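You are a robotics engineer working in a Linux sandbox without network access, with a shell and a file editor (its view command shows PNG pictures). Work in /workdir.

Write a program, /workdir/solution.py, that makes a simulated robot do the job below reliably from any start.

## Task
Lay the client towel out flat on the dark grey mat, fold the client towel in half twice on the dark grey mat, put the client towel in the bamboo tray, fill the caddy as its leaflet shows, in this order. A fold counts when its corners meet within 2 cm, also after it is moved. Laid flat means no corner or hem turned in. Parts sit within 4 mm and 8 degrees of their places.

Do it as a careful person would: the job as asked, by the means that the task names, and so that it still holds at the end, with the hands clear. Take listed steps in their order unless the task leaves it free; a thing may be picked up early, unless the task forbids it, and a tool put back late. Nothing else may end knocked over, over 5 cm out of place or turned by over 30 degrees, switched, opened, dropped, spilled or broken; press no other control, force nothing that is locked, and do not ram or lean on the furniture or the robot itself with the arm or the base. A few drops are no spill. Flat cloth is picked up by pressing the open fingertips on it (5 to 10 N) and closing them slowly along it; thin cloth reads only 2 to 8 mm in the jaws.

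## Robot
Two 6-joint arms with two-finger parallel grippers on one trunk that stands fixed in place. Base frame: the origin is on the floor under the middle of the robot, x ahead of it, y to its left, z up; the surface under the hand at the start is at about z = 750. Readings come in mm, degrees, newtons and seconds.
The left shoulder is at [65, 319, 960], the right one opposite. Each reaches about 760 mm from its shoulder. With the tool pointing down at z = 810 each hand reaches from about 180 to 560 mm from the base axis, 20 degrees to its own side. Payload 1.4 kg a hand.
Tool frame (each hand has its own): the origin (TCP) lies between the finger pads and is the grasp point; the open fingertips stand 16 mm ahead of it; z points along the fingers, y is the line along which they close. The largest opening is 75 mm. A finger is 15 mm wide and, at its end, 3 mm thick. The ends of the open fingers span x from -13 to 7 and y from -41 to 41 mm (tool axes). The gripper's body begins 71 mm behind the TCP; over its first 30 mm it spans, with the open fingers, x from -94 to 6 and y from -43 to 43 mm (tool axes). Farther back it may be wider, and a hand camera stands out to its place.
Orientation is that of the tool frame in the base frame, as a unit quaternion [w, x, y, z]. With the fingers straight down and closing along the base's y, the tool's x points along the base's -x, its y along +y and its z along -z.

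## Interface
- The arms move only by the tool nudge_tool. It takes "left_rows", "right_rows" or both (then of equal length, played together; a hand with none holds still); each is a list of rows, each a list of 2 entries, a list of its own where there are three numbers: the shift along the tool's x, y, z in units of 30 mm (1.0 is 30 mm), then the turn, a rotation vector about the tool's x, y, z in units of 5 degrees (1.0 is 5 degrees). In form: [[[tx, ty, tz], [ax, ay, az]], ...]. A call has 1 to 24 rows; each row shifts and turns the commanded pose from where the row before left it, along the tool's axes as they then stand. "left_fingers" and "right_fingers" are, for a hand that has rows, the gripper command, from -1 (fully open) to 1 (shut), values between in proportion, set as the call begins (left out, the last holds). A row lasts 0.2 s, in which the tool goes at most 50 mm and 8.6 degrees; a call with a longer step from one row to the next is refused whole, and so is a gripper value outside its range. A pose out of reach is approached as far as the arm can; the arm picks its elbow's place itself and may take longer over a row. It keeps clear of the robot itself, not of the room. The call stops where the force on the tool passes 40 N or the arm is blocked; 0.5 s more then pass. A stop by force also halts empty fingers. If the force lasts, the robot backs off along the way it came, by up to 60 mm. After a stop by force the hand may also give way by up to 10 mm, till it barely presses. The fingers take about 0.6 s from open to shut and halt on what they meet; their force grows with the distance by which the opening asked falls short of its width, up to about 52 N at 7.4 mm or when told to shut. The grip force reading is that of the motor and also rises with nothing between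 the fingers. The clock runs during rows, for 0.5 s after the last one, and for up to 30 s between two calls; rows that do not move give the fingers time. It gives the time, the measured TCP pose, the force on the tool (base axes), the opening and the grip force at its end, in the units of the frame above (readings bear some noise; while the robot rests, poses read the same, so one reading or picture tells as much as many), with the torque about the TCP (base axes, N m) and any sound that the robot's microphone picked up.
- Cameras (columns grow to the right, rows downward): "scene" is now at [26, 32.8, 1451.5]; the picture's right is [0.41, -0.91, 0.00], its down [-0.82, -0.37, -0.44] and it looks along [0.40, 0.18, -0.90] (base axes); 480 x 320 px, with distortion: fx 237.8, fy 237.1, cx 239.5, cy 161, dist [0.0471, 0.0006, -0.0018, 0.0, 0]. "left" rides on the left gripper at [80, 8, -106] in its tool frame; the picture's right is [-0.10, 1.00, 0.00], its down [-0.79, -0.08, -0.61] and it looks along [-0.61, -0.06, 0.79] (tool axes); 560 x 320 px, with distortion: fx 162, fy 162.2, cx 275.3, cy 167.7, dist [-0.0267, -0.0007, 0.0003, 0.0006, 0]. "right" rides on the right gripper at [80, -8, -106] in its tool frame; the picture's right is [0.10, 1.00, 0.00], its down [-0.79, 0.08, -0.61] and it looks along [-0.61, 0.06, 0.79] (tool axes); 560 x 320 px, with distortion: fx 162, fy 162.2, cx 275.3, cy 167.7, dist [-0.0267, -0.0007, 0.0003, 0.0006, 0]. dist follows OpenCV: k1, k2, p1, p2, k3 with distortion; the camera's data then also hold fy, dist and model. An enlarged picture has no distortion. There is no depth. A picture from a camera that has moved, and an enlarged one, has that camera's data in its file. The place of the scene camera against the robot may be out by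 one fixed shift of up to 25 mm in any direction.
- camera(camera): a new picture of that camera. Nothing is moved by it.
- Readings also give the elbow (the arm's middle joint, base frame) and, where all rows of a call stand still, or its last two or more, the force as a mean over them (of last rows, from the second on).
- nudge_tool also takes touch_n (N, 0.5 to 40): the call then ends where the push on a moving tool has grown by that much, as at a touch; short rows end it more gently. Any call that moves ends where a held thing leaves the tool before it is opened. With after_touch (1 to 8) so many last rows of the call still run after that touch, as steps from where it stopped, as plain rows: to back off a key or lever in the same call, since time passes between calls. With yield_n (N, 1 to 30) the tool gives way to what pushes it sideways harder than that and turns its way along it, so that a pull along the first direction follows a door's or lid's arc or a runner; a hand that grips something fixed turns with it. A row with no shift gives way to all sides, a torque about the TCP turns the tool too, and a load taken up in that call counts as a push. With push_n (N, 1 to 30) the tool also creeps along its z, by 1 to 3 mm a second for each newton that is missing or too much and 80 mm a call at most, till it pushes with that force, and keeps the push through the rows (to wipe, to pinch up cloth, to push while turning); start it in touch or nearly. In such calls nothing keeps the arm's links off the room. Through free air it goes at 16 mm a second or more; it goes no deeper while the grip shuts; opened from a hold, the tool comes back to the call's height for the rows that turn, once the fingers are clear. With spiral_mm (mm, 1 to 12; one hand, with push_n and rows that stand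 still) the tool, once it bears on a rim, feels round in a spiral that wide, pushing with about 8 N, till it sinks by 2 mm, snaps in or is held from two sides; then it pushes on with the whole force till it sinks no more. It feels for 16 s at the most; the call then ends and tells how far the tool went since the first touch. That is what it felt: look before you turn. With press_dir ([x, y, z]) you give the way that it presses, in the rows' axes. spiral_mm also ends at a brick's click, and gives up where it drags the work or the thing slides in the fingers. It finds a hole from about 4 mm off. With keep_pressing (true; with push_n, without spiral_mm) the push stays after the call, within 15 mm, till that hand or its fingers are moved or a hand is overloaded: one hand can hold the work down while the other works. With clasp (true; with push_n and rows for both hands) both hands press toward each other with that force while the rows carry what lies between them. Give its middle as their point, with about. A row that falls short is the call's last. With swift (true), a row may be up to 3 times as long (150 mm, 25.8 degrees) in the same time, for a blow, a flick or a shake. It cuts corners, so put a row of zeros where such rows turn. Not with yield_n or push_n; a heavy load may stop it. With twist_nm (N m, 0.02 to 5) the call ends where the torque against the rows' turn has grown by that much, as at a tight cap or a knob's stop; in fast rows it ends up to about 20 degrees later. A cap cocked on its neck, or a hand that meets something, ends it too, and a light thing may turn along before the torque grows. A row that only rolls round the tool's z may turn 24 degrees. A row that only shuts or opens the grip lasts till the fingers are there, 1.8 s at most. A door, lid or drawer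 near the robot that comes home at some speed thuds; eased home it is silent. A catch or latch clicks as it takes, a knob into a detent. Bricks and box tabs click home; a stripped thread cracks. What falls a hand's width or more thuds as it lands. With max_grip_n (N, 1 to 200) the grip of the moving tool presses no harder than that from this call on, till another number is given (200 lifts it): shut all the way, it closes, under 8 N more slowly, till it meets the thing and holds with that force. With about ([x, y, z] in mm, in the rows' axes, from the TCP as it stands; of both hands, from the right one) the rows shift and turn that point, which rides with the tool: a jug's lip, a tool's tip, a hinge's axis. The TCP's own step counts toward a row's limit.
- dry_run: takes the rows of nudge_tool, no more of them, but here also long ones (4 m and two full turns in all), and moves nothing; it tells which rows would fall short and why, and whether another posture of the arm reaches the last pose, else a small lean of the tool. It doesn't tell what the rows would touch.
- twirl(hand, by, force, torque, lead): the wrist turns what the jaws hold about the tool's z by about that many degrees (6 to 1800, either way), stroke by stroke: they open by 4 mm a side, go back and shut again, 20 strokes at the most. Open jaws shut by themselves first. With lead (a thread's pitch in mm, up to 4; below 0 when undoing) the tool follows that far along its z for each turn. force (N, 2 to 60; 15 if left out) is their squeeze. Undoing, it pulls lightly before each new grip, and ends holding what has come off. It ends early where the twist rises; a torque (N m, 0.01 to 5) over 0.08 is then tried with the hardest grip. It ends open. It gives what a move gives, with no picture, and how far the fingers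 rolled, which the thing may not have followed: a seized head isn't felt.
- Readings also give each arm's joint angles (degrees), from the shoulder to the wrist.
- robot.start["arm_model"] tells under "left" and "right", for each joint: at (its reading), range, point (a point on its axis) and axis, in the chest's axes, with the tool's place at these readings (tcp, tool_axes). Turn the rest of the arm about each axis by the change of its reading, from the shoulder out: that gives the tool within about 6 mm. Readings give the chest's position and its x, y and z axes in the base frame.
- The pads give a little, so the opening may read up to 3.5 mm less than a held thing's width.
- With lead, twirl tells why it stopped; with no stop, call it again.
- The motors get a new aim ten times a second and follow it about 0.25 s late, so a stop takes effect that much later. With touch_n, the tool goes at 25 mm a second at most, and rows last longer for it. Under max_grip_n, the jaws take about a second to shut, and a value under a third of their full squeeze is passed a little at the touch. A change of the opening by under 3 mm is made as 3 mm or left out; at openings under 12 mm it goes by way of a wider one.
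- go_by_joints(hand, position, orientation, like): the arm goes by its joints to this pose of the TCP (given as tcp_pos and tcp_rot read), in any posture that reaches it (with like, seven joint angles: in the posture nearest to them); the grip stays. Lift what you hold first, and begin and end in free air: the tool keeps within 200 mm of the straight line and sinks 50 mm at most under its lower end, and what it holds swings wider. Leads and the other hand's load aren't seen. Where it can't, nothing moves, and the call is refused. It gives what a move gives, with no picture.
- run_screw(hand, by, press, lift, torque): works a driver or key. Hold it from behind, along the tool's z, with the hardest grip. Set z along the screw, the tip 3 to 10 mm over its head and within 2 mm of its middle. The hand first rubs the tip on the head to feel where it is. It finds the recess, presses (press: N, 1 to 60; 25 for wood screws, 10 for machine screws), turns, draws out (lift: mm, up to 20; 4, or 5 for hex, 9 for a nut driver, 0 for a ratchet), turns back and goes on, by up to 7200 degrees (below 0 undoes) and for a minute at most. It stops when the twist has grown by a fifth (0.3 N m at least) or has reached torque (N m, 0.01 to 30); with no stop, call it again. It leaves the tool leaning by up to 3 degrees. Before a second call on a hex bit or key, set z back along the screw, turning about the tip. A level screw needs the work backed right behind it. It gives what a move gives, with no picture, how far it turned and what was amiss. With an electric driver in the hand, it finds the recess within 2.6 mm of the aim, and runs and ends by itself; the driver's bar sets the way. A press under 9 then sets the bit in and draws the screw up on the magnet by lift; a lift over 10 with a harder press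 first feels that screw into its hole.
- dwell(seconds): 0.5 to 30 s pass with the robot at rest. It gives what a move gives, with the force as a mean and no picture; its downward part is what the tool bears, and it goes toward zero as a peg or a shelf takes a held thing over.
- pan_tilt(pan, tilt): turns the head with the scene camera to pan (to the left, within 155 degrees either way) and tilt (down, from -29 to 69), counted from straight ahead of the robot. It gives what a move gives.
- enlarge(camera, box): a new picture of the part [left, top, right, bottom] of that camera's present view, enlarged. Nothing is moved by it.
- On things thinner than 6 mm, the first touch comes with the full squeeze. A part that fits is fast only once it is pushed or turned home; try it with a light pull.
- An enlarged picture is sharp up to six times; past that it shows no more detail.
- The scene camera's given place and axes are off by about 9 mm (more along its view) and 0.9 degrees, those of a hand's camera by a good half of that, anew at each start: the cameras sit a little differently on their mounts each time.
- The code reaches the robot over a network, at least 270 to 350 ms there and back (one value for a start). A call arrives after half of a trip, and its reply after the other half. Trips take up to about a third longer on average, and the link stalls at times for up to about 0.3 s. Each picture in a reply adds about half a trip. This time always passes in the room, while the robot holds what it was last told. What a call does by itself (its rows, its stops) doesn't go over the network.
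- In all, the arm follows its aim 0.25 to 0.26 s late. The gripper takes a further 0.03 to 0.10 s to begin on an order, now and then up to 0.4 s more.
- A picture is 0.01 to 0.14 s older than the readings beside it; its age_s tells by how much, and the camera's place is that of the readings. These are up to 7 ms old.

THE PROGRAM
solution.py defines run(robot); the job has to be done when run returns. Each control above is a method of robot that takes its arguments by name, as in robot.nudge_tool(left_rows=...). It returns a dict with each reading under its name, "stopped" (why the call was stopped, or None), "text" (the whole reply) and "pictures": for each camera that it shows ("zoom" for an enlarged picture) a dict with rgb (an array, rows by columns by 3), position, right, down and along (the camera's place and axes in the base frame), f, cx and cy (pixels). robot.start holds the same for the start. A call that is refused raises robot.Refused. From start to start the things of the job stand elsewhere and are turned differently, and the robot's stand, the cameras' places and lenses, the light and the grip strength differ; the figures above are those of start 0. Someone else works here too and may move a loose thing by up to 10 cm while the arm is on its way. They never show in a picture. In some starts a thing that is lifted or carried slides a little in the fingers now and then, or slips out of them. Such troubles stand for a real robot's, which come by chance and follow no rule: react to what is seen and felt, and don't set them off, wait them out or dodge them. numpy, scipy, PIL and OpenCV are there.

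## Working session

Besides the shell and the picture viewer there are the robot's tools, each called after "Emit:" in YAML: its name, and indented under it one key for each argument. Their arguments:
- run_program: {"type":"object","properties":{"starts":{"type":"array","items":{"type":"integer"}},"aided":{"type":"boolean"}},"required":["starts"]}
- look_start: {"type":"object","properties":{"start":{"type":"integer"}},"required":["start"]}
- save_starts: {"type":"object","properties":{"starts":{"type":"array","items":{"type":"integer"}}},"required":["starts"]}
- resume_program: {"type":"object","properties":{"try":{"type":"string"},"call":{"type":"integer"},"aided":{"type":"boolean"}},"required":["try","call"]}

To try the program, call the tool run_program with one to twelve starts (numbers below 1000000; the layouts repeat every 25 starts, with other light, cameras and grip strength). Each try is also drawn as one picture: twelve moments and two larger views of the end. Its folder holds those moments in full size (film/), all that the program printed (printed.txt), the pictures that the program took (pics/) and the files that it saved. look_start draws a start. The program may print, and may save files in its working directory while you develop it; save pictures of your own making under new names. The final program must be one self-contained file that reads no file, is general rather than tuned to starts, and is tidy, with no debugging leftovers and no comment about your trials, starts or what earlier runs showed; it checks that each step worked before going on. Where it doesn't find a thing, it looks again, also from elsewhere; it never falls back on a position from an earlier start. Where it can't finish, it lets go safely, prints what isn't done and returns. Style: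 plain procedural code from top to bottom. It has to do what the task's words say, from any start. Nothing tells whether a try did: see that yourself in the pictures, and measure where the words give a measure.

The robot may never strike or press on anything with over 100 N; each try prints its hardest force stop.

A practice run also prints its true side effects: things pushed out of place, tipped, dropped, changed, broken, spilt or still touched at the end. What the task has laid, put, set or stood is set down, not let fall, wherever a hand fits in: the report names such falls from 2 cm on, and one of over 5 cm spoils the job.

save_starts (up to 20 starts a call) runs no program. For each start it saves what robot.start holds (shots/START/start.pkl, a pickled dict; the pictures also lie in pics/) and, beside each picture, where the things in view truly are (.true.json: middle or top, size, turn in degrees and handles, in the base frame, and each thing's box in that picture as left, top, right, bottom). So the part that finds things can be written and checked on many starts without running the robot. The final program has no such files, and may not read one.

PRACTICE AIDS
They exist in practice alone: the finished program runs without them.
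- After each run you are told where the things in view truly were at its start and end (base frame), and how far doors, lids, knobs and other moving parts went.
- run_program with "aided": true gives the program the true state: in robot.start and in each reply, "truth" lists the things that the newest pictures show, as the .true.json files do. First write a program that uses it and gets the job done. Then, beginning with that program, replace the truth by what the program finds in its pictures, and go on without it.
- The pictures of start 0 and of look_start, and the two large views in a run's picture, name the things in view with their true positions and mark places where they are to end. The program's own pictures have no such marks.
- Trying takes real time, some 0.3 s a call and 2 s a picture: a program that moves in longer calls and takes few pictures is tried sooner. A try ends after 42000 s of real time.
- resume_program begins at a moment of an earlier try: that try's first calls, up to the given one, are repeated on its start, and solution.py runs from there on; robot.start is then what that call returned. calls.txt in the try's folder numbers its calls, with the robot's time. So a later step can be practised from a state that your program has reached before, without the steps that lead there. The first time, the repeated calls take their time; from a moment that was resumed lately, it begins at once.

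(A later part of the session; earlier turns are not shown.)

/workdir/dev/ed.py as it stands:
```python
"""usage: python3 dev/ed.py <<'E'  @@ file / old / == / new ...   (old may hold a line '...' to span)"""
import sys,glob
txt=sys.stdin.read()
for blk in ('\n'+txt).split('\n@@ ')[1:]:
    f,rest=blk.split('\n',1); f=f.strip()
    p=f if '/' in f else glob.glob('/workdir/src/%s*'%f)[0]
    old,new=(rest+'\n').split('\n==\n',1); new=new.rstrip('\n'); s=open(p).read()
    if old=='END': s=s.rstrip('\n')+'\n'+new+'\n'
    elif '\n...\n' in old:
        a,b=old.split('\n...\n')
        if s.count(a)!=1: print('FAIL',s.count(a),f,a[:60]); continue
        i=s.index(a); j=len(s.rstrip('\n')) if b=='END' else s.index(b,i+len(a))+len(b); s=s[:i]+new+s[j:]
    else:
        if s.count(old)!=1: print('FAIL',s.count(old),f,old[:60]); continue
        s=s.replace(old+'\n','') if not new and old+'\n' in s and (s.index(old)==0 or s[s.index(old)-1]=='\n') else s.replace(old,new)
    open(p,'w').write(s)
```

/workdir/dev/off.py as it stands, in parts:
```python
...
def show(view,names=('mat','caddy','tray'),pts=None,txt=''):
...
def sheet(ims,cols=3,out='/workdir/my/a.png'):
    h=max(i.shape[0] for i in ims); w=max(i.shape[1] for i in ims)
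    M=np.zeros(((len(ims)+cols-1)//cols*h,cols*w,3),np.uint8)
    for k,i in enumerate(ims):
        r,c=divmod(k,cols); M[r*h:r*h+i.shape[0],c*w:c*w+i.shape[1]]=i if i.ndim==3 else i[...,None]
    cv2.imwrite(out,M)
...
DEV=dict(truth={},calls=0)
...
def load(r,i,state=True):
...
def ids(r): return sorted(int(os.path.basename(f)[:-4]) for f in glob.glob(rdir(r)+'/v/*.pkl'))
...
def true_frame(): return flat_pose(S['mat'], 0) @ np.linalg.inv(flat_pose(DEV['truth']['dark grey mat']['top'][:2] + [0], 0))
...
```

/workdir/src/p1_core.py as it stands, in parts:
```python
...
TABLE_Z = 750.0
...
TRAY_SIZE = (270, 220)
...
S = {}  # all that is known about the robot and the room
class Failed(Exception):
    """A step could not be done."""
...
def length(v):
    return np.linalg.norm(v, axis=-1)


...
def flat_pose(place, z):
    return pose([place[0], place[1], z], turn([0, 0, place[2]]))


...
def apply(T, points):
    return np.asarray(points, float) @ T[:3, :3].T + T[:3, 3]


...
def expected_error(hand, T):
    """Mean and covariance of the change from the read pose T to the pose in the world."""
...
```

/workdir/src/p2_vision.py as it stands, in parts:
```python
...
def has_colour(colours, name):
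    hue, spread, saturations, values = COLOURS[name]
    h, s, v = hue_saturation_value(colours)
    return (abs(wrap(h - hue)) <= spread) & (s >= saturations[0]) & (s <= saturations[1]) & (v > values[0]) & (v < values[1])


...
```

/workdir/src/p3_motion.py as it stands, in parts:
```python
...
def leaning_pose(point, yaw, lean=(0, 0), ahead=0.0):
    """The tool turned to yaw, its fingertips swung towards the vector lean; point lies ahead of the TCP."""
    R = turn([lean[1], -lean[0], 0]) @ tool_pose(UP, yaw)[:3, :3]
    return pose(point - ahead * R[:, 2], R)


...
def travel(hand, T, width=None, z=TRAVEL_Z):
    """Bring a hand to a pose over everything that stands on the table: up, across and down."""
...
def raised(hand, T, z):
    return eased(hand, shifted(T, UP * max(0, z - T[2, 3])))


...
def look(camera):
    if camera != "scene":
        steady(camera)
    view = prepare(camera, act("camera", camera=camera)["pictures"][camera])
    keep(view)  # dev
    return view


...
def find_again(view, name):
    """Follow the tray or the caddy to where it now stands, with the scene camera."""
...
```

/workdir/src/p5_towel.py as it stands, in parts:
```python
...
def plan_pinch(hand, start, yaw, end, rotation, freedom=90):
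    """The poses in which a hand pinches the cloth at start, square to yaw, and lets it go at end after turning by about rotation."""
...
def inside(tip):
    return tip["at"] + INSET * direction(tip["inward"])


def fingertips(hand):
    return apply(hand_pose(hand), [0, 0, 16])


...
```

```bash
cd /workdir && grep -n "SEEN\|LAY\|TROUBLE\|pinch \|SHORT\|STOP\|FLAT?" runs/084_start166/log.txt | cut -c1-210 | sed -n 1,60p; cat dev/hooks.py
```

```text
64:91|162s SEEN 0.2 [([269, 132], 95), ([502, 184], 131), ([534, 250], 66), ([475, 284], 77), ([289, 200], 117)]
65:91|162s FLAT? [287.9 123.4 534.4 248.4 479.3 283.4 280.4 188. ] [276.4  65.3 220.6  65. ] [False, False, True, False] 62.95 -55.58
68:101|183s pinch left [515.9 241.6 766. ] [25.3  0.   0. ] [-2.3 -0.5  2.4] [-2.7  0.1  1. ] shut [-2.8  0.4  0.9] w 2.4
70:107|201s SEEN 0.61 [([279, 46], 95), ([719, 448], 51)]
72:114|222s pinch right [288.7  63.4 766. ] [59.4  0.   0. ] [-0.3  0.3  0.6] [-0.2 -0.1 -1.4] shut [-0.6  0.4 -0.9] w 4.6
75:139|270s SEEN 0.55 [([302, -49], 45), ([512, 139], 97), ([524, 268], 98), ([278, 420], 85)]
76:139|270s FLAT? [301.6 -49.1 506.9 131.1 521.7 271.  274.4 417.2] [273.1 140.7 287.4 467.1] [False, True, True, True] 30.66 82.07
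78:139|270s LAY corners True
80:146|287s pinch right [308.7 -30.4 766. ] [69.2  0.   0. ] [-0.4  0.3  1.5] [-1.1  0.2  0.3] shut [-1.7  0.6  0.4] w 4.0
82:156|308s pinch left [504.5 262.4 766. ] [15.2  0.   0. ] [-0.6  0.2  1.3] [-0.5  0.6 -0.3] shut [-0.5  0.4  0.5] w 1.2
85:181|358s SEEN 0.94 [([240, 39], 59), ([495, 13], 101), ([540, 405], 95), ([251, 412], 95)]
86:181|358s FLAT? [239.6  39.2 495.6  13.3 540.  405.4 251.3 413.1] [257.4 394.6 288.8 374. ] [False, True, True, True] 21.34 19.7
88:181|358s LAY hem True
91:190|382s pinch right [474.   35.5 765.8] [83.4  1.1  9.9] [-0.8 -1.6  6.2] [-1.  -1.6  4.1] shut [ 0.9 -0.   4.6] w 2.9
93:199|405s pinch left [514.9 385.1 766. ] [-96.6   0.    0. ] [ 1.8 -0.2  8.3] [1.  0.8 5.1] shut [-0.7  2.3  5.6] w 2.9
97:204|423s TROUBLE the right hand has no hold on the towel
99:214|441s SEEN 0.24 [([353, 181], 91), ([458, 262], 134), ([485, 336], 132), ([458, 387], 124), ([401, 422], 94), ([360, 399], 123), ([267, 278], 98)]
100:214|441s FLAT? [352.6 181.2 485.  322.7 400.8 421.8 267.3 277.9] [193.8 130.  196.3 129. ] [True, False, True, True] 22.1 -67.26
103:221|463s pinch left [394.6 401.3 765.9] [-106.9    1.5    4.8] [1.2 1.1 5.1] [0.8 1.5 3.6] shut [5.1 3.  2.1] w 6.9
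105:228|482s SEEN 0.29 [([440, 220], 115), ([700, 415], 62), ([583, 383], 124), ([497, 329], 29), ([442, 305], 127)]
106:229|488s SHORT ['right hand out of reach, approached as far as the arm can: row 17 (row 17: the arm would meet the other arm; short by 16.0 mm and 1.0 degrees)']
107:230|489s SHORT ['right hand out of reach, approached as far as the arm can: row 1 (row 1: the arm would meet the other arm; short by 30.0 mm and 1.0 degrees)']
108:231|490s SHORT ['right hand out of reach, approached as far as the arm can: row 1 (row 1: the arm would meet the other arm; short by 35.0 mm and 2.0 degrees)']
109:232|491s SHORT ['right hand out of reach, approached as far as the arm can: row 1 (row 1: the arm would meet the other arm; short by 38.0 mm and 2.0 degrees)']
110:233|492s SHORT ['right hand out of reach, approached as far as the arm can: row 1 (row 1: the arm would meet the other arm; short by 41.0 mm and 2.0 degrees)']
111:234|493s SHORT ['right hand out of reach, approached as far as the arm can: row 1 (row 1: the arm would meet the other arm; short by 42.0 mm and 2.0 degrees)']
112:235|494s SHORT ['right hand out of reach, approached as far as the arm can: row 1 (row 1: the arm would meet the other arm; short by 43.0 mm and 2.0 degrees)']
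114:238|497s SHORT ['right hand out of reach, approached as far as the arm can: row 1 (row 1: the arm would meet the other arm; short by 27.0 mm and 0.0 degrees)']
115:239|498s SHORT ['right hand out of reach, approached as far as the arm can: row 1 (row 1: the arm would meet the other arm; short by 25.0 mm and 0.0 degrees)']
116:240|499s SHORT ['right hand out of reach, approached as far as the arm can: row 1 (row 1: the arm would meet the other arm; short by 28.0 mm and 0.0 degrees)']
117:241|500s SHORT ['right hand out of reach, approached as far as the arm can: row 1 (row 1: the arm would meet the other arm; short by 29.0 mm and 0.0 degrees)']
118:242|501s SHORT ['right hand out of reach, approached as far as the arm can: row 1 (row 1: the arm would meet the other arm; short by 27.0 mm and 0.0 degrees)']
119:243|502s SHORT ['right hand out of reach, approached as far as the arm can: row 1 (row 1: the arm would meet the other arm; short by 26.0 mm and 0.0 degrees)']
120:244|503s SHORT ['right hand out of reach, approached as far as the arm can: row 1 (row 1: the arm would meet the other arm; short by 27.0 mm and 0.0 degrees)']
121:245|504s SHORT ['right hand out of reach, approached as far as the arm can: row 1 (row 1: the arm would meet the other arm; short by 27.0 mm and 0.0 degrees)']
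122:246|505s SHORT ['right hand out of reach, approached as far as the arm can: row 1 (row 1: the arm would meet the other arm; short by 28.0 mm and 0.0 degrees)']
123:247|506s SHORT ['right hand out of reach, approached as far as the arm can: row 1 (row 1: the arm would meet the other arm; short by 27.0 mm and 0.0 degrees)']
124:248|507s SHORT ['right hand out of reach, approached as far as the arm can: row 1 (row 1: the arm would meet the other arm; short by 26.0 mm and 0.0 degrees)']
125:249|508s SHORT ['right hand out of reach, approached as far as the arm can: row 1 (row 1: the arm would meet the other arm; short by 26.0 mm and 0.0 degrees)']
126:251|515s SHORT ['left hand out of reach, approached as far as the arm can: row 6 (row 6: the arm would meet the other arm; short by 13.0 mm and 0.0 degrees)']
127:252|516s SHORT ['left hand out of reach, approached as far as the arm can: row 1 (row 1: the arm would meet the other arm; short by 15.0 mm and 0.0 degrees)']
128:253|517s SHORT ['left hand out of reach, approached as far as the arm can: row 1 (row 1: the arm would meet the other arm; short by 16.0 mm and 0.0 degrees)']
129:254|518s SHORT ['left hand out of reach, approached as far as the arm can: row 1 (row 1: the arm would meet the other arm; short by 16.0 mm and 0.0 degrees)']
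130:255|519s SHORT ['left hand out of reach, approached as far as the arm can: row 1 (row 1: the arm would meet the other arm; short by 14.0 mm and 0.0 degrees)']
131:256|520s SHORT ['left hand out of reach, approached as far as the arm can: row 1 (row 1: the arm would meet the other arm; short by 15.0 mm and 0.0 degrees)']
132:257|521s SHORT ['left hand out of reach, approached as far as the arm can: row 1 (row 1: the arm would meet the other arm; short by 15.0 mm and 0.0 degrees)']
133:258|522s SHORT ['left hand out of reach, approached as far as the arm can: row 1 (row 1: the arm would meet the other arm; short by 15.0 mm and 0.0 degrees)']
134:259|523s SHORT ['left hand out of reach, approached as far as the arm can: row 1 (row 1: the arm would meet the other arm; short by 16.0 mm and 0.0 degrees)']
135:260|524s SHORT ['left hand out of reach, approached as far as the arm can: row 1 (row 1: the arm would meet the other arm; short by 16.0 mm and 0.0 degrees)']
136:261|525s SHORT ['left hand out of reach, approached as far as the arm can: row 1 (row 1: the arm would meet the other arm; short by 15.0 mm and 0.0 degrees)']
137:261|525s TROUBLE an arm cannot follow its way
138:265|530s SHORT ['right hand out of reach, approached as far as the arm can: row 1 (row 1: the arm would meet the other arm; short by 7.0 mm and 0.0 degrees)']
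139:266|531s SHORT ['right hand out of reach, approached as far as the arm can: row 1 (row 1: the arm would meet the other arm; short by 7.0 mm and 0.0 degrees)']
140:267|533s SHORT ['left hand out of reach, approached as far as the arm can: row 2 (row 2: the arm would meet the other arm; short by 13.0 mm and 0.0 degrees)']
141:268|534s SHORT ['left hand out of reach, approached as far as the arm can: row 1 (row 1: the arm would meet the other arm; short by 12.0 mm and 0.0 degrees)']
142:269|535s SHORT ['left hand out of reach, approached as far as the arm can: row 1 (row 1: the arm would meet the other arm; short by 15.0 mm and 0.0 degrees)']
143:270|536s SHORT ['left hand out of reach, approached as far as the arm can: row 1 (row 1: the arm would meet the other arm; short by 14.0 mm and 0.0 degrees)']
144:271|538s SHORT ['left hand out of reach, approached as far as the arm can: row 4 (row 4: the arm would meet the other arm; short by 17.0 mm and 0.0 degrees)']
145:272|539s SHORT ['left hand out of reach, approached as far as the arm can: row 2 (row 2: the arm would meet the other arm; short by 6.0 mm and 0.0 degrees)']
146:273|540s SHORT ['left hand out of reach, approached as far as the arm can: row 1 (row 1: the arm would meet the other arm; short by 14.0 mm and 0.0 degrees)']

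# ================================================================ dev hooks
import pickle, time, os, traceback
np.set_printoptions(precision=1, suppress=True, linewidth=200, legacy='1.25')
DEV = dict(calls=0, truth={}, t0=time.time())
def note(*a):
    a = [round(float(x), 2) if isinstance(x, (float, np.floating)) else x for x in a]
    with open('log.txt', 'a') as f: print('%d|%.0fs' % (DEV['calls'], S['reply']['time']), *a, file=f)
    if a and isinstance(a[0], str) and a[0] == 'TROUBLE':
        DEV['troubles'] = DEV.get('troubles', 0) + 1
        if DEV['troubles'] > DEV.get('limit', 5): raise RuntimeError('too many troubles')
def record(control, arguments, reply):
    DEV['calls'] += 1
    if S['reply']['time'] > DEV.get('stop', 1e9): raise RuntimeError('time is up')
    for t in reply.get('truth') or []: DEV['truth'][t['name']] = t
    extra = [l for l in reply['text'].split('\n') if l and not l.startswith(('time', 'left', 'right', 'chest', 'head', 'stopped', 'stops so', 'scene', 'zoom', 'picture'))]
    if control not in ('camera', 'enlarge') and extra: note('TEXT', control, str(extra)[:300])
    if 'out of reach' in reply['text']: note('SHORT', [l[:250] for l in reply['text'].split('\n') if 'out of reach' in l])
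    if reply.get('stopped') and 'as much as was asked' not in reply['stopped']: note('STOP', reply['stopped'][:200])
def keep(view):
    os.makedirs('v', exist_ok=True)
    view['id'] = DEV['calls']
    pickle.dump(dict(view={k: v for k, v in view.items() if k not in ('image', 'bare')}, truth=DEV['truth'], S=small_state()), open('v/%d.pkl' % DEV['calls'], 'wb'))
def small_state():
    s = {k: v for k, v in S.items() if k not in ('robot', 'error_fit')}
    s['reply'] = {k: v for k, v in S['reply'].items() if k != 'pictures'}
    return s
def checkpoint(name):
    act('dwell', seconds=0.5)
    pickle.dump((small_state(), S['error_fit'], DEV), open('cp_%s.pkl' % name, 'wb')); note('CHECKPOINT', name, 'wall', int(time.time() - DEV['t0']))
def restore(robot, name):
    import glob
    best = None
    for f in glob.glob('/workdir/runs/*/cp_%s.pkl' % name):
        s, fit, d = pickle.load(open(f, 'rb'))
        e = sum(np.abs(np.subtract(s['reply'][k], robot.start[k])).sum() for k in ('left_tcp_pos', 'right_tcp_pos', 'time'))
        if best is None or e < best[0]: best = e, s, fit, d, f
    S.update(best[1], robot=robot, error_fit=best[2], reply=robot.start); DEV.update(best[3], t0=time.time()); note('restored', best[4], best[0])
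    if 'stand' not in S: S["stand"] = np.mean([expected_error(hand, tool_pose([280, 200 * side, 800], 0))[0][0] for hand, side in SIDE.items()])
def true_frame():
    return flat_pose(S['mat'], 0) @ np.linalg.inv(flat_pose(DEV['truth']['dark grey mat']['top'][:2] + [0], 0))
def true_corners():
    return apply(true_frame(), DEV['truth']['client towel']['own_corners'])
def tw(tag):
    if 'client towel' in DEV['truth']:
        C = true_corners()
        note('TOWEL', tag, C.round().astype(int).tolist(), 'open', DEV['truth']['client towel']['lies_open'], 'top', DEV['truth']['client towel']['top_z'], 'sides', length((C - np.roll(C, -1, 0))[:, :2]).round())
def save(tag, view, pts=None):
    m = np.ascontiguousarray(view['rgb'][..., ::-1])
    if pts is not None:
        for k, u in enumerate(project(view, at_height(np.reshape(pts, (-1, np.shape(pts)[-1])), 753) if np.shape(pts)[-1] == 2 else np.reshape(pts, (-1, 3)))):
            cv2.circle(m, (int(u[0]), int(u[1])), 2, (0, 0, 255))
    cv2.imwrite('s_%03d_%s.png' % (DEV['calls'], tag), m)
TN = {'base coat': 'base coat bottle', 'cherry polish': 'cherry polish bottle', 'top coat': 'top coat bottle', 'nail prep': 'nail prep bottle', 'brush': 'nail dusting brush', 'hand cream': 'hand cream tube', 'oil': 'small oil bottle'}
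def tp(tag, name, T, score=0):
    m = apply(T, UP * height_of(name) / 2); t = DEV['truth'].get(TN[name])
    note(tag, name, score, m, 'tilt %.1f yaw %.0f' % (np.degrees(np.arccos(min(1, T[2, 2]))), heading(T[:3, 2])), *(['| err', m - apply(true_frame(), t['centre']), t['tilt']] if t else []))
def save_part(tag, view, name, T):
    save(tag, view, apply(T, silhouette(name, apply(np.linalg.inv(T), view["pose"][:3, 3]))[0][::8]))
def result(name):
    t = DEV['truth']
    if t:
        act('camera', camera='left'); c = t['manicure caddy']
        note('RESULT', name, np.array(t[TN[name]]['centre']) - apply(flat_pose(c['centre'][:2] + [S['caddy'][2]], 0), at_height(HOLES[PARTS[name][3]], 0)) - UP * height_of(name) / 2, t[TN[name]]['tilt'], c['centre'])
def true_miss():
    t = DEV['truth']; name = DEV.get('part')
    if not t or not name or S.get('held') is None: return ''
    return '| true %s %s' % (np.array(t[TN[name]]['centre']) - apply(flat_pose(t['manicure caddy']['centre'][:2] + [S['caddy'][2]], HOLE_Z), at_height(HOLES[PARTS[name][3]], 0)) - (hand_pose('left') @ S['held'])[:3, 2] * height_of(name) / 2, t[TN[name]]['tilt'])
def restore_view(robot, run, i):
    d = pickle.load(open('/workdir/runs/%s/v/%d.pkl' % (run, i), 'rb'))
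    S.update(dict(placed=set(), held=None, parts={}, heap=None)); S.update(d['S'], robot=robot, error_fit={}); DEV.update(calls=i, truth=d['truth'])
    for h in SIDE:
        if S['sightings'][h]:
            last = S['sightings'][h]; K = np.block([[wa @ error_covariance(a, b) @ wb.T for b, wb, _ in last] for a, wa, _ in last])
            S['error_fit'][h] = np.linalg.inv(K + np.eye(len(K))), np.concatenate([v for _, _, v in last])
```

```bash
cd /workdir && python3 - <<'E'
import glob,re,numpy as np
o=[]
for f in sorted(glob.glob('runs/0[6-8]*/log.txt')):
    L=open(f).read().split('\n'); my=None
    for i,l in enumerate(L):
        m=re.search(r'survey \[ *([-\d.]+) +([-\d.]+)',l)
        if m: my=float(m.group(2))
        if my and 'TOWEL tail' in l and 'SEEN' in L[i+1]:
            tips=eval(L[i+1][L[i+1].index('['):]); w=np.array([.5,.866])
            t=min((np.array(a) for a,_ in tips),key=lambda a:a@w)
            y=min(-50,my-290); h=np.array([305,y+30])+390*w
            o.append((int(np.linalg.norm(h-t)),f.split('/')[1][:3]+'_'+f.split('start')[1].split('/')[0], 'SHORT' in L[i+2]+L[i+3]))
print(len(o),sorted(o)[:25])
E
grep -l "other arm" runs/0[5-8]*/log.txt; grep -n "again tray\|s tray \|CHECKPOINT" runs/084_start150/log.txt | cut -c1-200
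```

```text
110 [(114, '084_166', True), (141, '084_161', False), (241, '076_30', False), (242, '080_118', False), (264, '084_153', False), (266, '064_16', False), (273, '084_174', False), (279, '076_26', False), (279, '080_119', False), (286, '076_25', False), (289, '064_6', False), (289, '084_153', False), (291, '076_30', False), (292, '080_118', False), (296, '084_153', False), (297, '064_5', False), (297, '084_150', False), (302, '064_0', False), (306, '064_1', False), (308, '064_4', False), (309, '084_161', False), (310, '084_161', False), (313, '084_153', False), (313, '084_156', False), (314, '076_30', False)]
runs/084_start166/log.txt
98:126|254s CHECKPOINT clear wall 618
99:128|257s again tray [409.8 -93.4 -19.9] [415.  -92.5 -19.9] 0.62
100:131|259s again tray [413.9 -92.1 -19.8] [415.  -95.  -19.8] 0.56
101:136|269s tray [412.8 -94.3 -18.6] [ 395. -235.   90.] 760.44 3.8
102:144|284s again tray [ 395. -235.   90.] [ 390.  -232.5   90. ] 0.55
140:286|607s CHECKPOINT flat wall 1498
150:321|688s CHECKPOINT fold1 wall 1772
162:354|748s CHECKPOINT fold2 wall 1931
166:360|758s again tray [ 391.2 -232.6   87.6] [ 392.5 -232.5   87.6] 0.56
171:367|771s CHECKPOINT fold2 wall 1952
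177:390|819s CHECKPOINT tray wall 2076
195:467|945s again tray [ 390.9 -232.2   88. ] [ 390. -215.   92.] 0.47
196:472|956s tray [ 391.2 -215.    88.2] [413.9 -92.1 -19.8] 758.92 3.6
197:480|970s again tray [413.9 -92.1 -19.8] [ 430.  -100.   -15.8] 0.56
198:486|981s tray [ 429.9 -100.3  -15.1] [413.9 -92.1 -19.8] 760.12 3.8
199:493|991s again tray [413.9 -92.1 -19.8] [430.  -97.5 -15.8] 0.44
201:496|994s CHECKPOINT home wall 2485
```

```bash
cd /workdir && cat > my/q.py <<'E'
exec(open('dev/off.py').read())
r='84_150'; I=[i for i in ids(r) if 440<i<512]; print(I)
ims=[]
for i in I:
    v=load(r,i)
    if v['camera']=='right' and v.get('dist') is not None:
        t=DEV['truth']['bamboo tray']; c=apply(true_frame(),t.get('centre') or t['top'])
        print(i,S['tray'],c,t.get('turn'), expected_error('right',v['reading'])[0])
        ims.append(show(v,('tray','mat'),txt=str(i)))
sheet(ims,2)
E
python3 my/q.py
```

```text
[447, 463, 464, 467, 468, 480, 481, 493, 494, 498, 499, 500, 501, 502, 503, 504, 505, 506, 509, 510, 511]
447 [ 390.9 -232.2   88. ] [ 391. -234.  760.] None [15.9  3.   4.6  0.9  0.   4.2]
463 [ 390.9 -232.2   88. ] [ 391. -234.  760.] None [15.5  3.7  3.5  0.5  0.3  4.2]
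467 [ 390.9 -232.2   88. ] [ 391. -234.  760.] None [19.1  5.2  2.8  1.1  0.7  4.1]
480 [413.9 -92.1 -19.8] [385. -87. 760.] None [14.5  3.9  4.   0.7  0.1  4.2]
493 [413.9 -92.1 -19.8] [369. -77. 760.] None [14.5  3.9  4.   0.7  0.1  4.2]
```

View /workdir/my/a.png

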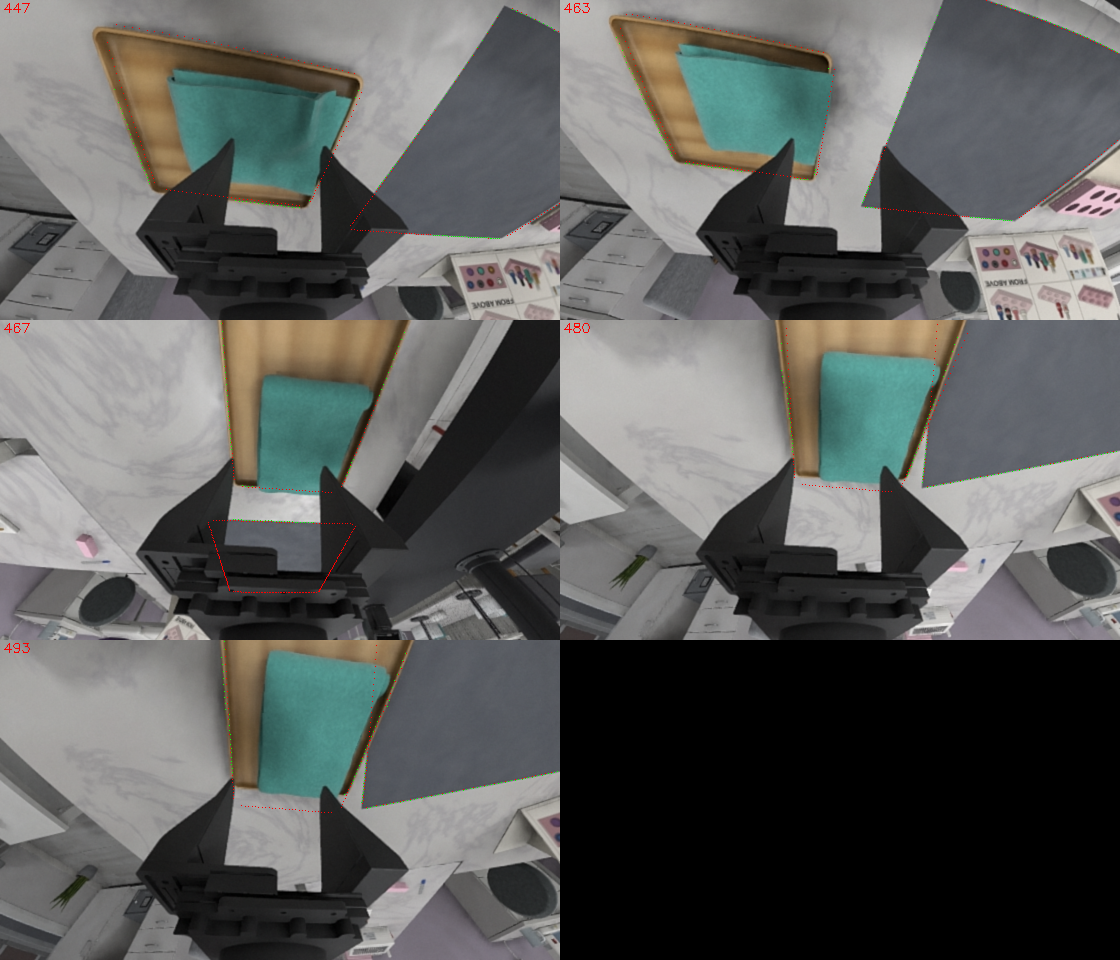

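```bash
cd /workdir && python3 dev/ed.py <<'E'
@@ p5
def rim_grip(tray, z, inward=0):
...
    find_again(look("right"), "tray")
==
def rim_grip(tray, z, inward=0, back=0):
    return leaning_pose(apply(flat_pose(tray, z), [-back, 3 + inward - TRAY_SIZE[1] / 2, 0]), tray[2], ahead=16)


def sight_tray():
    travel("right", rim_grip(S["tray"], TABLE_Z + 170, 70, 55), width=75)
    find_again(look("right"), "tray")
@@ p2
    if name == "board":  # the caddy may cover it
==
    if name == "tray":
        mask[has_colour(colours, "towel")] = 0.5
    if name == "board":  # the caddy may cover it
@@ p5
    first, right = plan_pinch("right", inside(tip), tip["inward"], (S["stand"] + 300, y + 10), 95 - tip["inward"])
==
    if length(tip["at"] - fingertips("left")[:2]) < 220:
        raise Failed("the towel did not fall open")
    first, right = plan_pinch("right", inside(tip), tip["inward"], (S["stand"] + 300, y + 10), 95 - tip["inward"])
E
grep -h "FRAME tray" runs/08[0-4]*/log.txt | cut -c1-150; grep -n "SEEN\|LAY\|TROUBLE\|pinch \|SHORT\|STOP\|FLAT?" runs/084_start161/log.txt | cut -c1-170 | sed -n 1,24p
```

```text
329|728s FRAME tray [ 372. -224.] [153.9 206. ] 0.0 [ 376.8 -226.2   87.6] -24.83
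462|997s FRAME tray [ 368.8 -203. ] [162.7 212.8] 4.25 [ 383.  -227.4   88. ] 1.92
469|1042s FRAME tray [ 356.8 -216. ] [156.1 208.8] 0.47 [ 366.9 -230.4   87.6] -13.0
424|856s FRAME tray [ 378.4 -210.6] [155.7 213.5] 1.48 [ 383.9 -228.3   87.1] -5.68
444|962s FRAME tray [ 369.1 -219.2] [158.4 208.4] 0.78 [ 376.9 -231.6   88.1] -15.68
1004|2248s FRAME tray [ 367.2 -225.5] [154.6 205.9] -3.97 [ 377.7 -231.4   87.6] -20.57
470|998s FRAME tray [ 353.5 -228.1] [158.  207.1] 0.38 [ 358.1 -241.2   88.4] -15.99
1193|2577s FRAME tray [ 351.  -226.5] [166.4 208. ] -0.42 [ 357.9 -239.3   88.9] -17.32
457|968s FRAME tray [ 356.1 -223.7] [155.7 207.5] -2.42 [ 368.6 -232.4   88.3] -20.41
516|1055s FRAME tray [ 354.1 -233.7] [156.3 204.8] -2.83 [ 360.5 -246.4   88.6] -18.34
467|1014s FRAME tray [ 390.9 -221. ] [169.4 205.4] 4.1 [ 406.4 -231.5   87.3] -8.04
425|904s FRAME tray [ 353.3 -225.1] [155.  211.7] -0.56 [ 361.  -236.6   86.9] -15.05
440|967s FRAME tray [ 388. -215.] [155.9 208. ] -0.01 [ 395.1 -227.6   87.1] -19.47
389|817s FRAME tray [ 381.8 -215.9] [161.6 210.4] 3.15 [ 390.9 -232.2   88. ] -7.73
616|1340s FRAME tray [ 380.5 -219.5] [157. 203.] 0.0 [ 386.7 -226.    88.7] -23.16
470|990s FRAME tray [ 351.5 -221. ] [155. 204.] 0.0 [ 364.4 -226.4   86.4] -13.74
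732|1595s FRAME tray [ 366.7 -210. ] [155.2 205.9] 3.21 [ 376.7 -226.5   86.6] -8.43
552|1178s FRAME tray [ 350.7 -217.9] [153.6 206.9] -3.61 [ 361.5 -221.9   87.4] -23.31
393|824s FRAME tray [ 338.9 -220.9] [155.5 204. ] 2.15 [ 350.6 -232.6   88.9] -15.49
342|729s FRAME tray [ 400.4 -316.1] [154.  207.6] 0.29 [ 402.1 -321.4   86.1] -21.16
668|1401s FRAME tray [ 384.6 -220.4] [166.2 207.6] 3.63 [ 394.3 -233.1   88.1] -8.69
742|1593s FRAME tray [ 336.7 -214. ] [154.8 210.4] -1.26 [ 349.8 -227.4   88.3] -16.23
1160|2431s FRAME tray [ 337.2 -212.6] [159.2 207.9] 2.95 [ 352.8 -229.7   89.8] -10.08
891|1904s FRAME tray [ 343.4 -217.7] [154.9 208. ] -0.66 [ 365.1 -223.1   87.2] -7.23
65:92|167s SEEN 0.26 [([198, 231], 87), ([387, 199], 116), ([435, 274], 105), ([428, 299], 50), ([450, 345], 91), ([400, 376], 98), ([207, 308], 119)]
66:92|167s FLAT? [206.8 225.9 433.5 270.4 406.4 374.8 201.9 301.1] [231.  107.8 217.3  75.3] [True, True, True, False] 64.09 -40.86
69:99|186s pinch left [431.4 337.2 766. ] [23.2  0.   0. ] [-1.2 -0.3  1.9] [-1.3  0.1  0.2] shut [-0.3  0.6  0.6] w 4.1
71:106|206s SEEN 0.47 [([291, 22], 91), ([487, 158], 120), ([719, 427], 72), ([658, 430], 134)]
73:114|226s pinch right [302.4  38.1 766. ] [56.3  0.   0. ] [0.2 0.2 2. ] [0.9 1.4 0.6] shut [0.8 1.3 0.8] w 4.4
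76:140|276s SEEN 0.59 [([261, -60], 42), ([479, 124], 101), ([450, 270], 101), ([241, 443], 60)]
77:140|276s FLAT? [258.6 -58.4 475.7 117.9 447.5 274.4 235.  437.9] [279.7 159.  268.1 496.9] [False, True, True, False] 35.16 125.66
79:140|276s LAY corners True
81:150|299s pinch right [448.9 126.5 762.3] [ 1.7 40.   1.2] [2.4 2.4 5.1] [3.  1.7 2.7] shut [5.3 1.1 3.2] w 3.4
83:157|314s pinch left [244.  423.5 766. ] [98.9  0.   0. ] [-0.9 -1.8  2.3] [-1.  -2.   1.6] shut [ 0.7 -1.7  1.6] w 2.8
86:183|365s SEEN 0.91 [([165, 68], 99), ([414, 34], 94), ([466, 426], 102), ([225, 459], 96)]
87:183|365s FLAT? [165.2  67.3 414.2  33.9 466.4 426.  222.7 457.3] [251.3 395.6 245.7 394.3] [True, True, True, True] 11.9 36.07
89:183|365s LAY hem True
91:192|386s pinch right [391.   57.4 765.8] [82.4  1.3  9.9] [ 1.  -0.9  6.4] [ 0.5 -1.1  4.4] shut [-0.2  0.6  4.9] w 2.5
93:201|409s pinch left [440.  406.3 766. ] [-97.6   0.    0. ] [1.  1.7 6.7] [0.3 1.8 4.8] shut [3.  3.4 5.3] w 4.0
98:226|462s SEEN 1.03 [([225, 105], 93), ([514, 102], 97), ([522, 487], 92), ([230, 502], 95)]
99:226|462s FLAT? [225.2 104.8 514.  102.3 522.  486.5 229.6 502. ] [288.8 384.3 292.8 397.3] [True, True, True, True] 8.59 -25.86
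103:236|485s pinch right [369.3 120.5 765. ] [89.4  0.2 20. ] [0.6 0.5 8.5] [0.3 0.4 4.9] shut [3.4 3.8 5. ] w 4.2
105:244|507s pinch left [373.2 477.1 766. ] [-90.6   0.    0. ] [-1.8  0.4  6.3] [-2.2  0.3  5.1] shut [2.7 4.5 5. ] w 4.0
108:261|544s SEEN 0.55 [([266, 99], 102), ([412, 99], 108), ([422, 498], 77), ([268, 489], 97)]
113:271|566s pinch left [320.8 130.4 766. ] [2.9 0.  0. ] [-1.1  0.2  8.6] [-1.   0.5  7.8] shut [-1.5  0.6  7.8] w 8.5
115:274|570s SEEN 0.31 [([262, 248], 114), ([342, 189], 51), ([383, 243], 101), ([405, 270], 10), ([413, 305], 112), ([421, 487], 65), ([260, 467], 92)]
120:293|602s SEEN 0.28 [([263, 264], 105), ([405, 272], 105), ([417, 472], 81), ([263, 470], 99)]
129:306|626s SEEN 0.28 [([264, 264], 106), ([406, 273], 104), ([417, 472], 80), ([263, 470], 96)]
```

```bash
cd /workdir && python3 dev/ed.py <<'E'
@@ p5
    end = S["tray"][:2] - [aside + 15, 81]
==
    end = S["tray"][:2] - [aside + 11, 86]
@@ p3
def move(paths, step=30, hold=0, width=None, soft=False, **options):
==
def move(paths, step=30, hold=0, width=None, soft=False, may_return=True, **options):
@@ p3
    for _ in range(12):
        arguments, played
==
    starts = dict(S["goal"])
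    for _ in range(12):
        arguments, played
@@ p3
        if reply["stopped"]:
            if "as much
==
        if "the other arm" in reply["text"]:
            if may_return:
                move({hand: raised(hand, starts[hand], TABLE_Z + 70) for hand in paths}, may_return=False)
            raise Failed("the arms are in each other's way")
        if reply["stopped"]:
            if "as much
E
grep -h "SHORT" runs/08[0-4]*/log.txt | grep -v "other arm" | sed 's/^[0-9|s]* //; s/[0-9.]\+/N/g' | sort | uniq -c | sort -rn | head -5 | cut -c1-260
grep -n "" runs/084_start174/log.txt | awk -F'[:|]' '$2>1125 && $2<1345' | grep -v "locate\|   come\|pairs\|in hole scene\|swinging" | cut -d: -f2- | cut -c1-200
```

```text
     12 SHORT ["left hand out of reach, approached as far as the arm can: row N (row N: the arm would meet the robot's body; short by N mm and N degrees)"]
      2 SHORT ["right hand out of reach, approached as far as the arm can: row N (row N: the arm can't take that pose from this posture; short by N mm and N degrees)"]
      1 SHORT ["left hand out of reach, approached as far as the arm can: row N (row N: the arm can't take that pose from this posture; short by N mm and N degrees)"]
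1127|2319s    lowered 13 [ 0.5 -0.4 14.9] [-0.3, -1.5, 6.0] | true [ 0.8 -3.8 18. ] 1
1128|2320s    lowered 8 [-0.1  3.8 13.4] [0.5, -1.7, 11.4] | true [ 0.8 -0.9 17. ] 2
1132|2323s    held [ 1.2 -0.3 -1.4  0.3  0.3 -0.2] w 17.4
1132|2323s    held nail prep 0.82 [430.5 542.  896.3] tilt 1.3 yaw 87 | err [-0.5  1.  -1.7] 5
1133|2323s    caddy [ 0.1  0.3 -0.6 -0.1  0.  -0.   0.1  0.7  0.1] {'caddy': 97}
1139|2332s    held [ 0.9  0.1 -1.1 -0.1  0.1  0. ] w 17.4
1139|2332s    held nail prep 0.64 [429.9 612.7 835.6] tilt 0.3 yaw -31 | err [-1.1 -0.3 -1.4] 3
1140|2332s    caddy [ 0.   0.2 -0.  -0.  -0.  -0.  -0.2 -1.  -0.1] {'caddy': 88}
1146|2344s    lowered 13 [ 0.9  1.8 14.2] [0.2, -1.0, 1.5] | true [ 0.9  0.4 16. ] 3
1147|2346s    lowered 8 [1.3 1.2 9.3] [-0.5, 0.2, 1.7] | true [ 0.9  0.4 11. ] 3
1148|2347s    lowered -1.5 [ 0.8  1.4 -0.9] [-0.3, -1.2, 6.0] | true [0.8 0.4 1. ] 3
1152|2351s    in hole left nail prep 0.55
1153|2351s RESULT nail prep [  0.7  -0.7 764. ] 0 [465.0, 530.0, 770.0]
1157|2360s sighted brush 0.85 [410.6 333.7 788. ] tilt 0.0 yaw -180 | err [ 0.6  0.7 -0. ] 0
1157|2360s plan brush 62 25 [10.  24.6  4.3] [478.7 598.9 764. ] [0. 0. 1.] [20.  23.5  8.6]
1163|2374s grip brush [10.  24.6  4.3] [ 0.2 -0.8 -1.1  0.1  0.1 -0.2] w 29.1
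1165|2378s STOP stopped in row 3 (left hand): the held thing left the tool; the commanded pose is now the measured one
1165|2378s TROUBLE a move was stopped: stopped in row 3 (left hand): the held thing left the tool; the commanded pose is now the measured one
1170|2386s again caddy [459.  547.1  94.8] [460.  550.   94.8] 0.57
1191|2404s found oil 1.31 [198.3 558.2 797. ] tilt 0.0 yaw -0 | err [-0.7 -0.8  0. ] 0
1191|2404s found hand cream 1.38 [222.7 676.2 800.5] tilt 0.0 yaw -0 | err [-0.3 -0.8  0.5] 0
1191|2404s found brush 1.21 [411.1 287.8 764.5] tilt 90.0 yaw -97 | err [ 0.1 -0.2 -0.5] 89
1194|2416s sighted brush 0.57 [410.8 290.7 764.5] tilt 90.1 yaw -98 | err [-0.2  2.7 -0.5] 89
1194|2416s plan brush 26 -45 [82.1  6.2 44.6] [410. 333. 750.] [0. 0. 1.] [-100.     7.8   44.3]
1198|2427s grip brush [82.1  6.2 44.6] [-1.8 -0.4 -0.  -0.3 -0.  -0. ] w 28.0
1204|2440s    held [ 1.4 -0.3 -1.4  0.5  0.8  0.5] w 28.0
1204|2440s    held brush 0.54 [397.  263.2 927.6] tilt 0.9 yaw -80 | err [-0.  -1.8 -1.4] 1
1214|2460s sighted brush 0.82 [408.3 333.8 788. ] tilt 0.0 yaw -180 | err [ 0.3  0.8 -0. ] 0
1214|2460s plan brush 62 25 [10.  24.6  4.3] [478.2 599.4 764. ] [0. 0. 1.] [20.  23.5  8.6]
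1218|2471s grip brush [10.  24.6  4.3] [-1.6 -1.5  0.8 -0.   0.3  0.4] w 29.1
1221|2477s TEXT nudge_tool ['heard: thud']
1221|2477s STOP stopped in row 1 (left hand): the held thing left the tool; the commanded pose is now the measured one
1221|2477s TROUBLE a move was stopped: stopped in row 1 (left hand): the held thing left the tool; the commanded pose is now the measured one
1226|2484s again caddy [458.5 547.5  94.9] [460.  552.5  94.9] 0.55
1247|2503s found oil 1.34 [198.3 558.2 797. ] tilt 0.0 yaw -0 | err [-0.7 -0.8  0. ] 0
1247|2503s found hand cream 1.38 [222.7 676.2 800.5] tilt 0.0 yaw -0 | err [-0.3 -0.8  0.5] 0
1247|2503s found brush 1.3 [466.7 355.7 764.6] tilt 89.8 yaw 20 | err [-0.3  0.7 -0.4] 89
1250|2515s sighted hand cream 0.88 [221.5 677.8 800.5] tilt 0.0 yaw -180 | err [-1.5  0.8  0.5] 0
1250|2515s plan hand cream 64 20 [70.   6.8 18.8] [482.5 549.7 764. ] [0. 0. 1.] [20.  18.8  6.8]
1254|2527s grip hand cream [70.   6.8 18.8] [ 1.1 -1.4  0.7 -0.2 -0.1 -0.1] w 24.6
1259|2533s    held [ 0.3 -0.6 -0.4  0.3  0.5 -0.1] w 24.6
1259|2533s    held hand cream 0.81 [453.2 539.4 893.8] tilt 0.0 yaw 117 | err [ 0.2  0.4 -1.2] 1
1260|2533s    caddy [ 0.   0.  -0.3 -0.   0.  -0.   0.5  0.2 -0.1] {'caddy': 130}
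1266|2541s    held [ 0.2  0.3 -0.1 -0.3  0.3  0.1] w 24.6
1266|2541s    held hand cream 0.83 [481.9 549.1 839.5] tilt 0.3 yaw -25 | err [ 1.9 -0.9 -0.5] 1
1267|2541s    caddy [-0.   0.1 -0.4 -0.   0.  -0.   0.7 -1.  -0.2] {'caddy': 105}
1274|2554s    lowered 13 [-0.3 -0.3 16.4] [1.5, 1.5, 10.2] | true [-0.9 -0.9 17.5] 1
1275|2556s    lowered 8 [ 5.5  2.5 14. ] [1.4, 0.4, 12.4] | true [ 4.1  0.5 17.5] 5
1279|2558s    held [ 4.6 -1.3  3.3  1.3  0.5 -0.5] w 24.9
1279|2558s    held hand cream 0.72 [448.7 536.2 883.4] tilt 2.4 yaw 58 | err [-0.3 -0.8 -5.6] 9
1280|2558s    caddy [ 0.2  0.  -0.9 -0.   0.1 -0.   0.1  1.   0.1] {'caddy': 117}
1286|2566s    held [ 0.4  0.4  0.1 -0.4  0.1  0.1] w 24.6
1286|2566s    held hand cream 0.78 [483.7 548.8 839.3] tilt 0.5 yaw 24 | err [ 0.7 -1.2 -6.7] 7
1287|2566s    caddy [ 0.   0.1 -0.2 -0.   0.  -0.  -0.2 -0.5 -0.2] {'caddy': 108}
1294|2580s    lowered 13 [ 0.6  1.6 14.3] [-1.2, -0.2, 0.7] | true [ 2.2  0.1 21.5] 6
1295|2581s    lowered 8 [ 0.5  1.9 10. ] [0.5, -0.3, 1.6] | true [ 1.2  0.1 16.5] 7
1296|2583s    lowered -1.5 [9.1 4.4 5.3] [0.0, -1.1, 8.4] | true [ 8.4  2.4 13.5] 15
1302|2589s    in hole left hand cream 0.03
1302|2589s TROUBLE the hand cream does not stand in its hole
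1306|2597s again caddy [459.7 547.4  94.7] [460.  552.5  94.7] 0.57
1325|2612s found oil 1.28 [198.4 558.2 797. ] tilt 0.0 yaw 0 | err [-0.6 -0.8  0. ] 0
1325|2612s found hand cream 0.96 [611.4 600.1 764.4] tilt 90.2 yaw -74 | err [1.4 2.1 1.4] 92
1325|2612s found brush 1.22 [466.8 355.6 764.7] tilt 89.8 yaw 21 | err [-0.2  0.6 -0.3] 89
1328|2626s sighted oil 0.91 [197.8 559.1 797. ] tilt 0.0 yaw 0 | err [-1.2  0.1  0. ] 0
1328|2626s plan oil 58 20 [50.  12.9 15.3] [486.9 500.  764. ] [0. 0. 1.] [20.  18.8  6.8]
1332|2638s grip oil [50.  12.9 15.3] [ 2.7 -0.5 -0.7 -0.3  0.2 -0.4] w 17.4
1337|2644s    held [-0.5  0.6 -0.9 -1.1 -0.1  0.4] w 17.4
1337|2644s    held oil 0.78 [456.  490.3 896.5] tilt 1.1 yaw -112 | err [-1.  -0.7 -0.5] 1
1338|2644s    caddy [-0.   0.  -0.2 -0.  -0.  -0.   0.4  0.1 -0.1] {'caddy': 124}
1342|2650s    held [ 0.1  0.2  0.1 -0.2  0.3  0.1] w 17.4
1342|2650s    held oil 0.73 [487.  501.4 835.8] tilt 0.7 yaw -32 | err [ 0.  -1.6 -0.2] 1
1343|2650s    caddy [-0.1  0.1 -0.2  0.  -0.   0.   0.9 -1.4 -0.1] {'caddy': 99}
```

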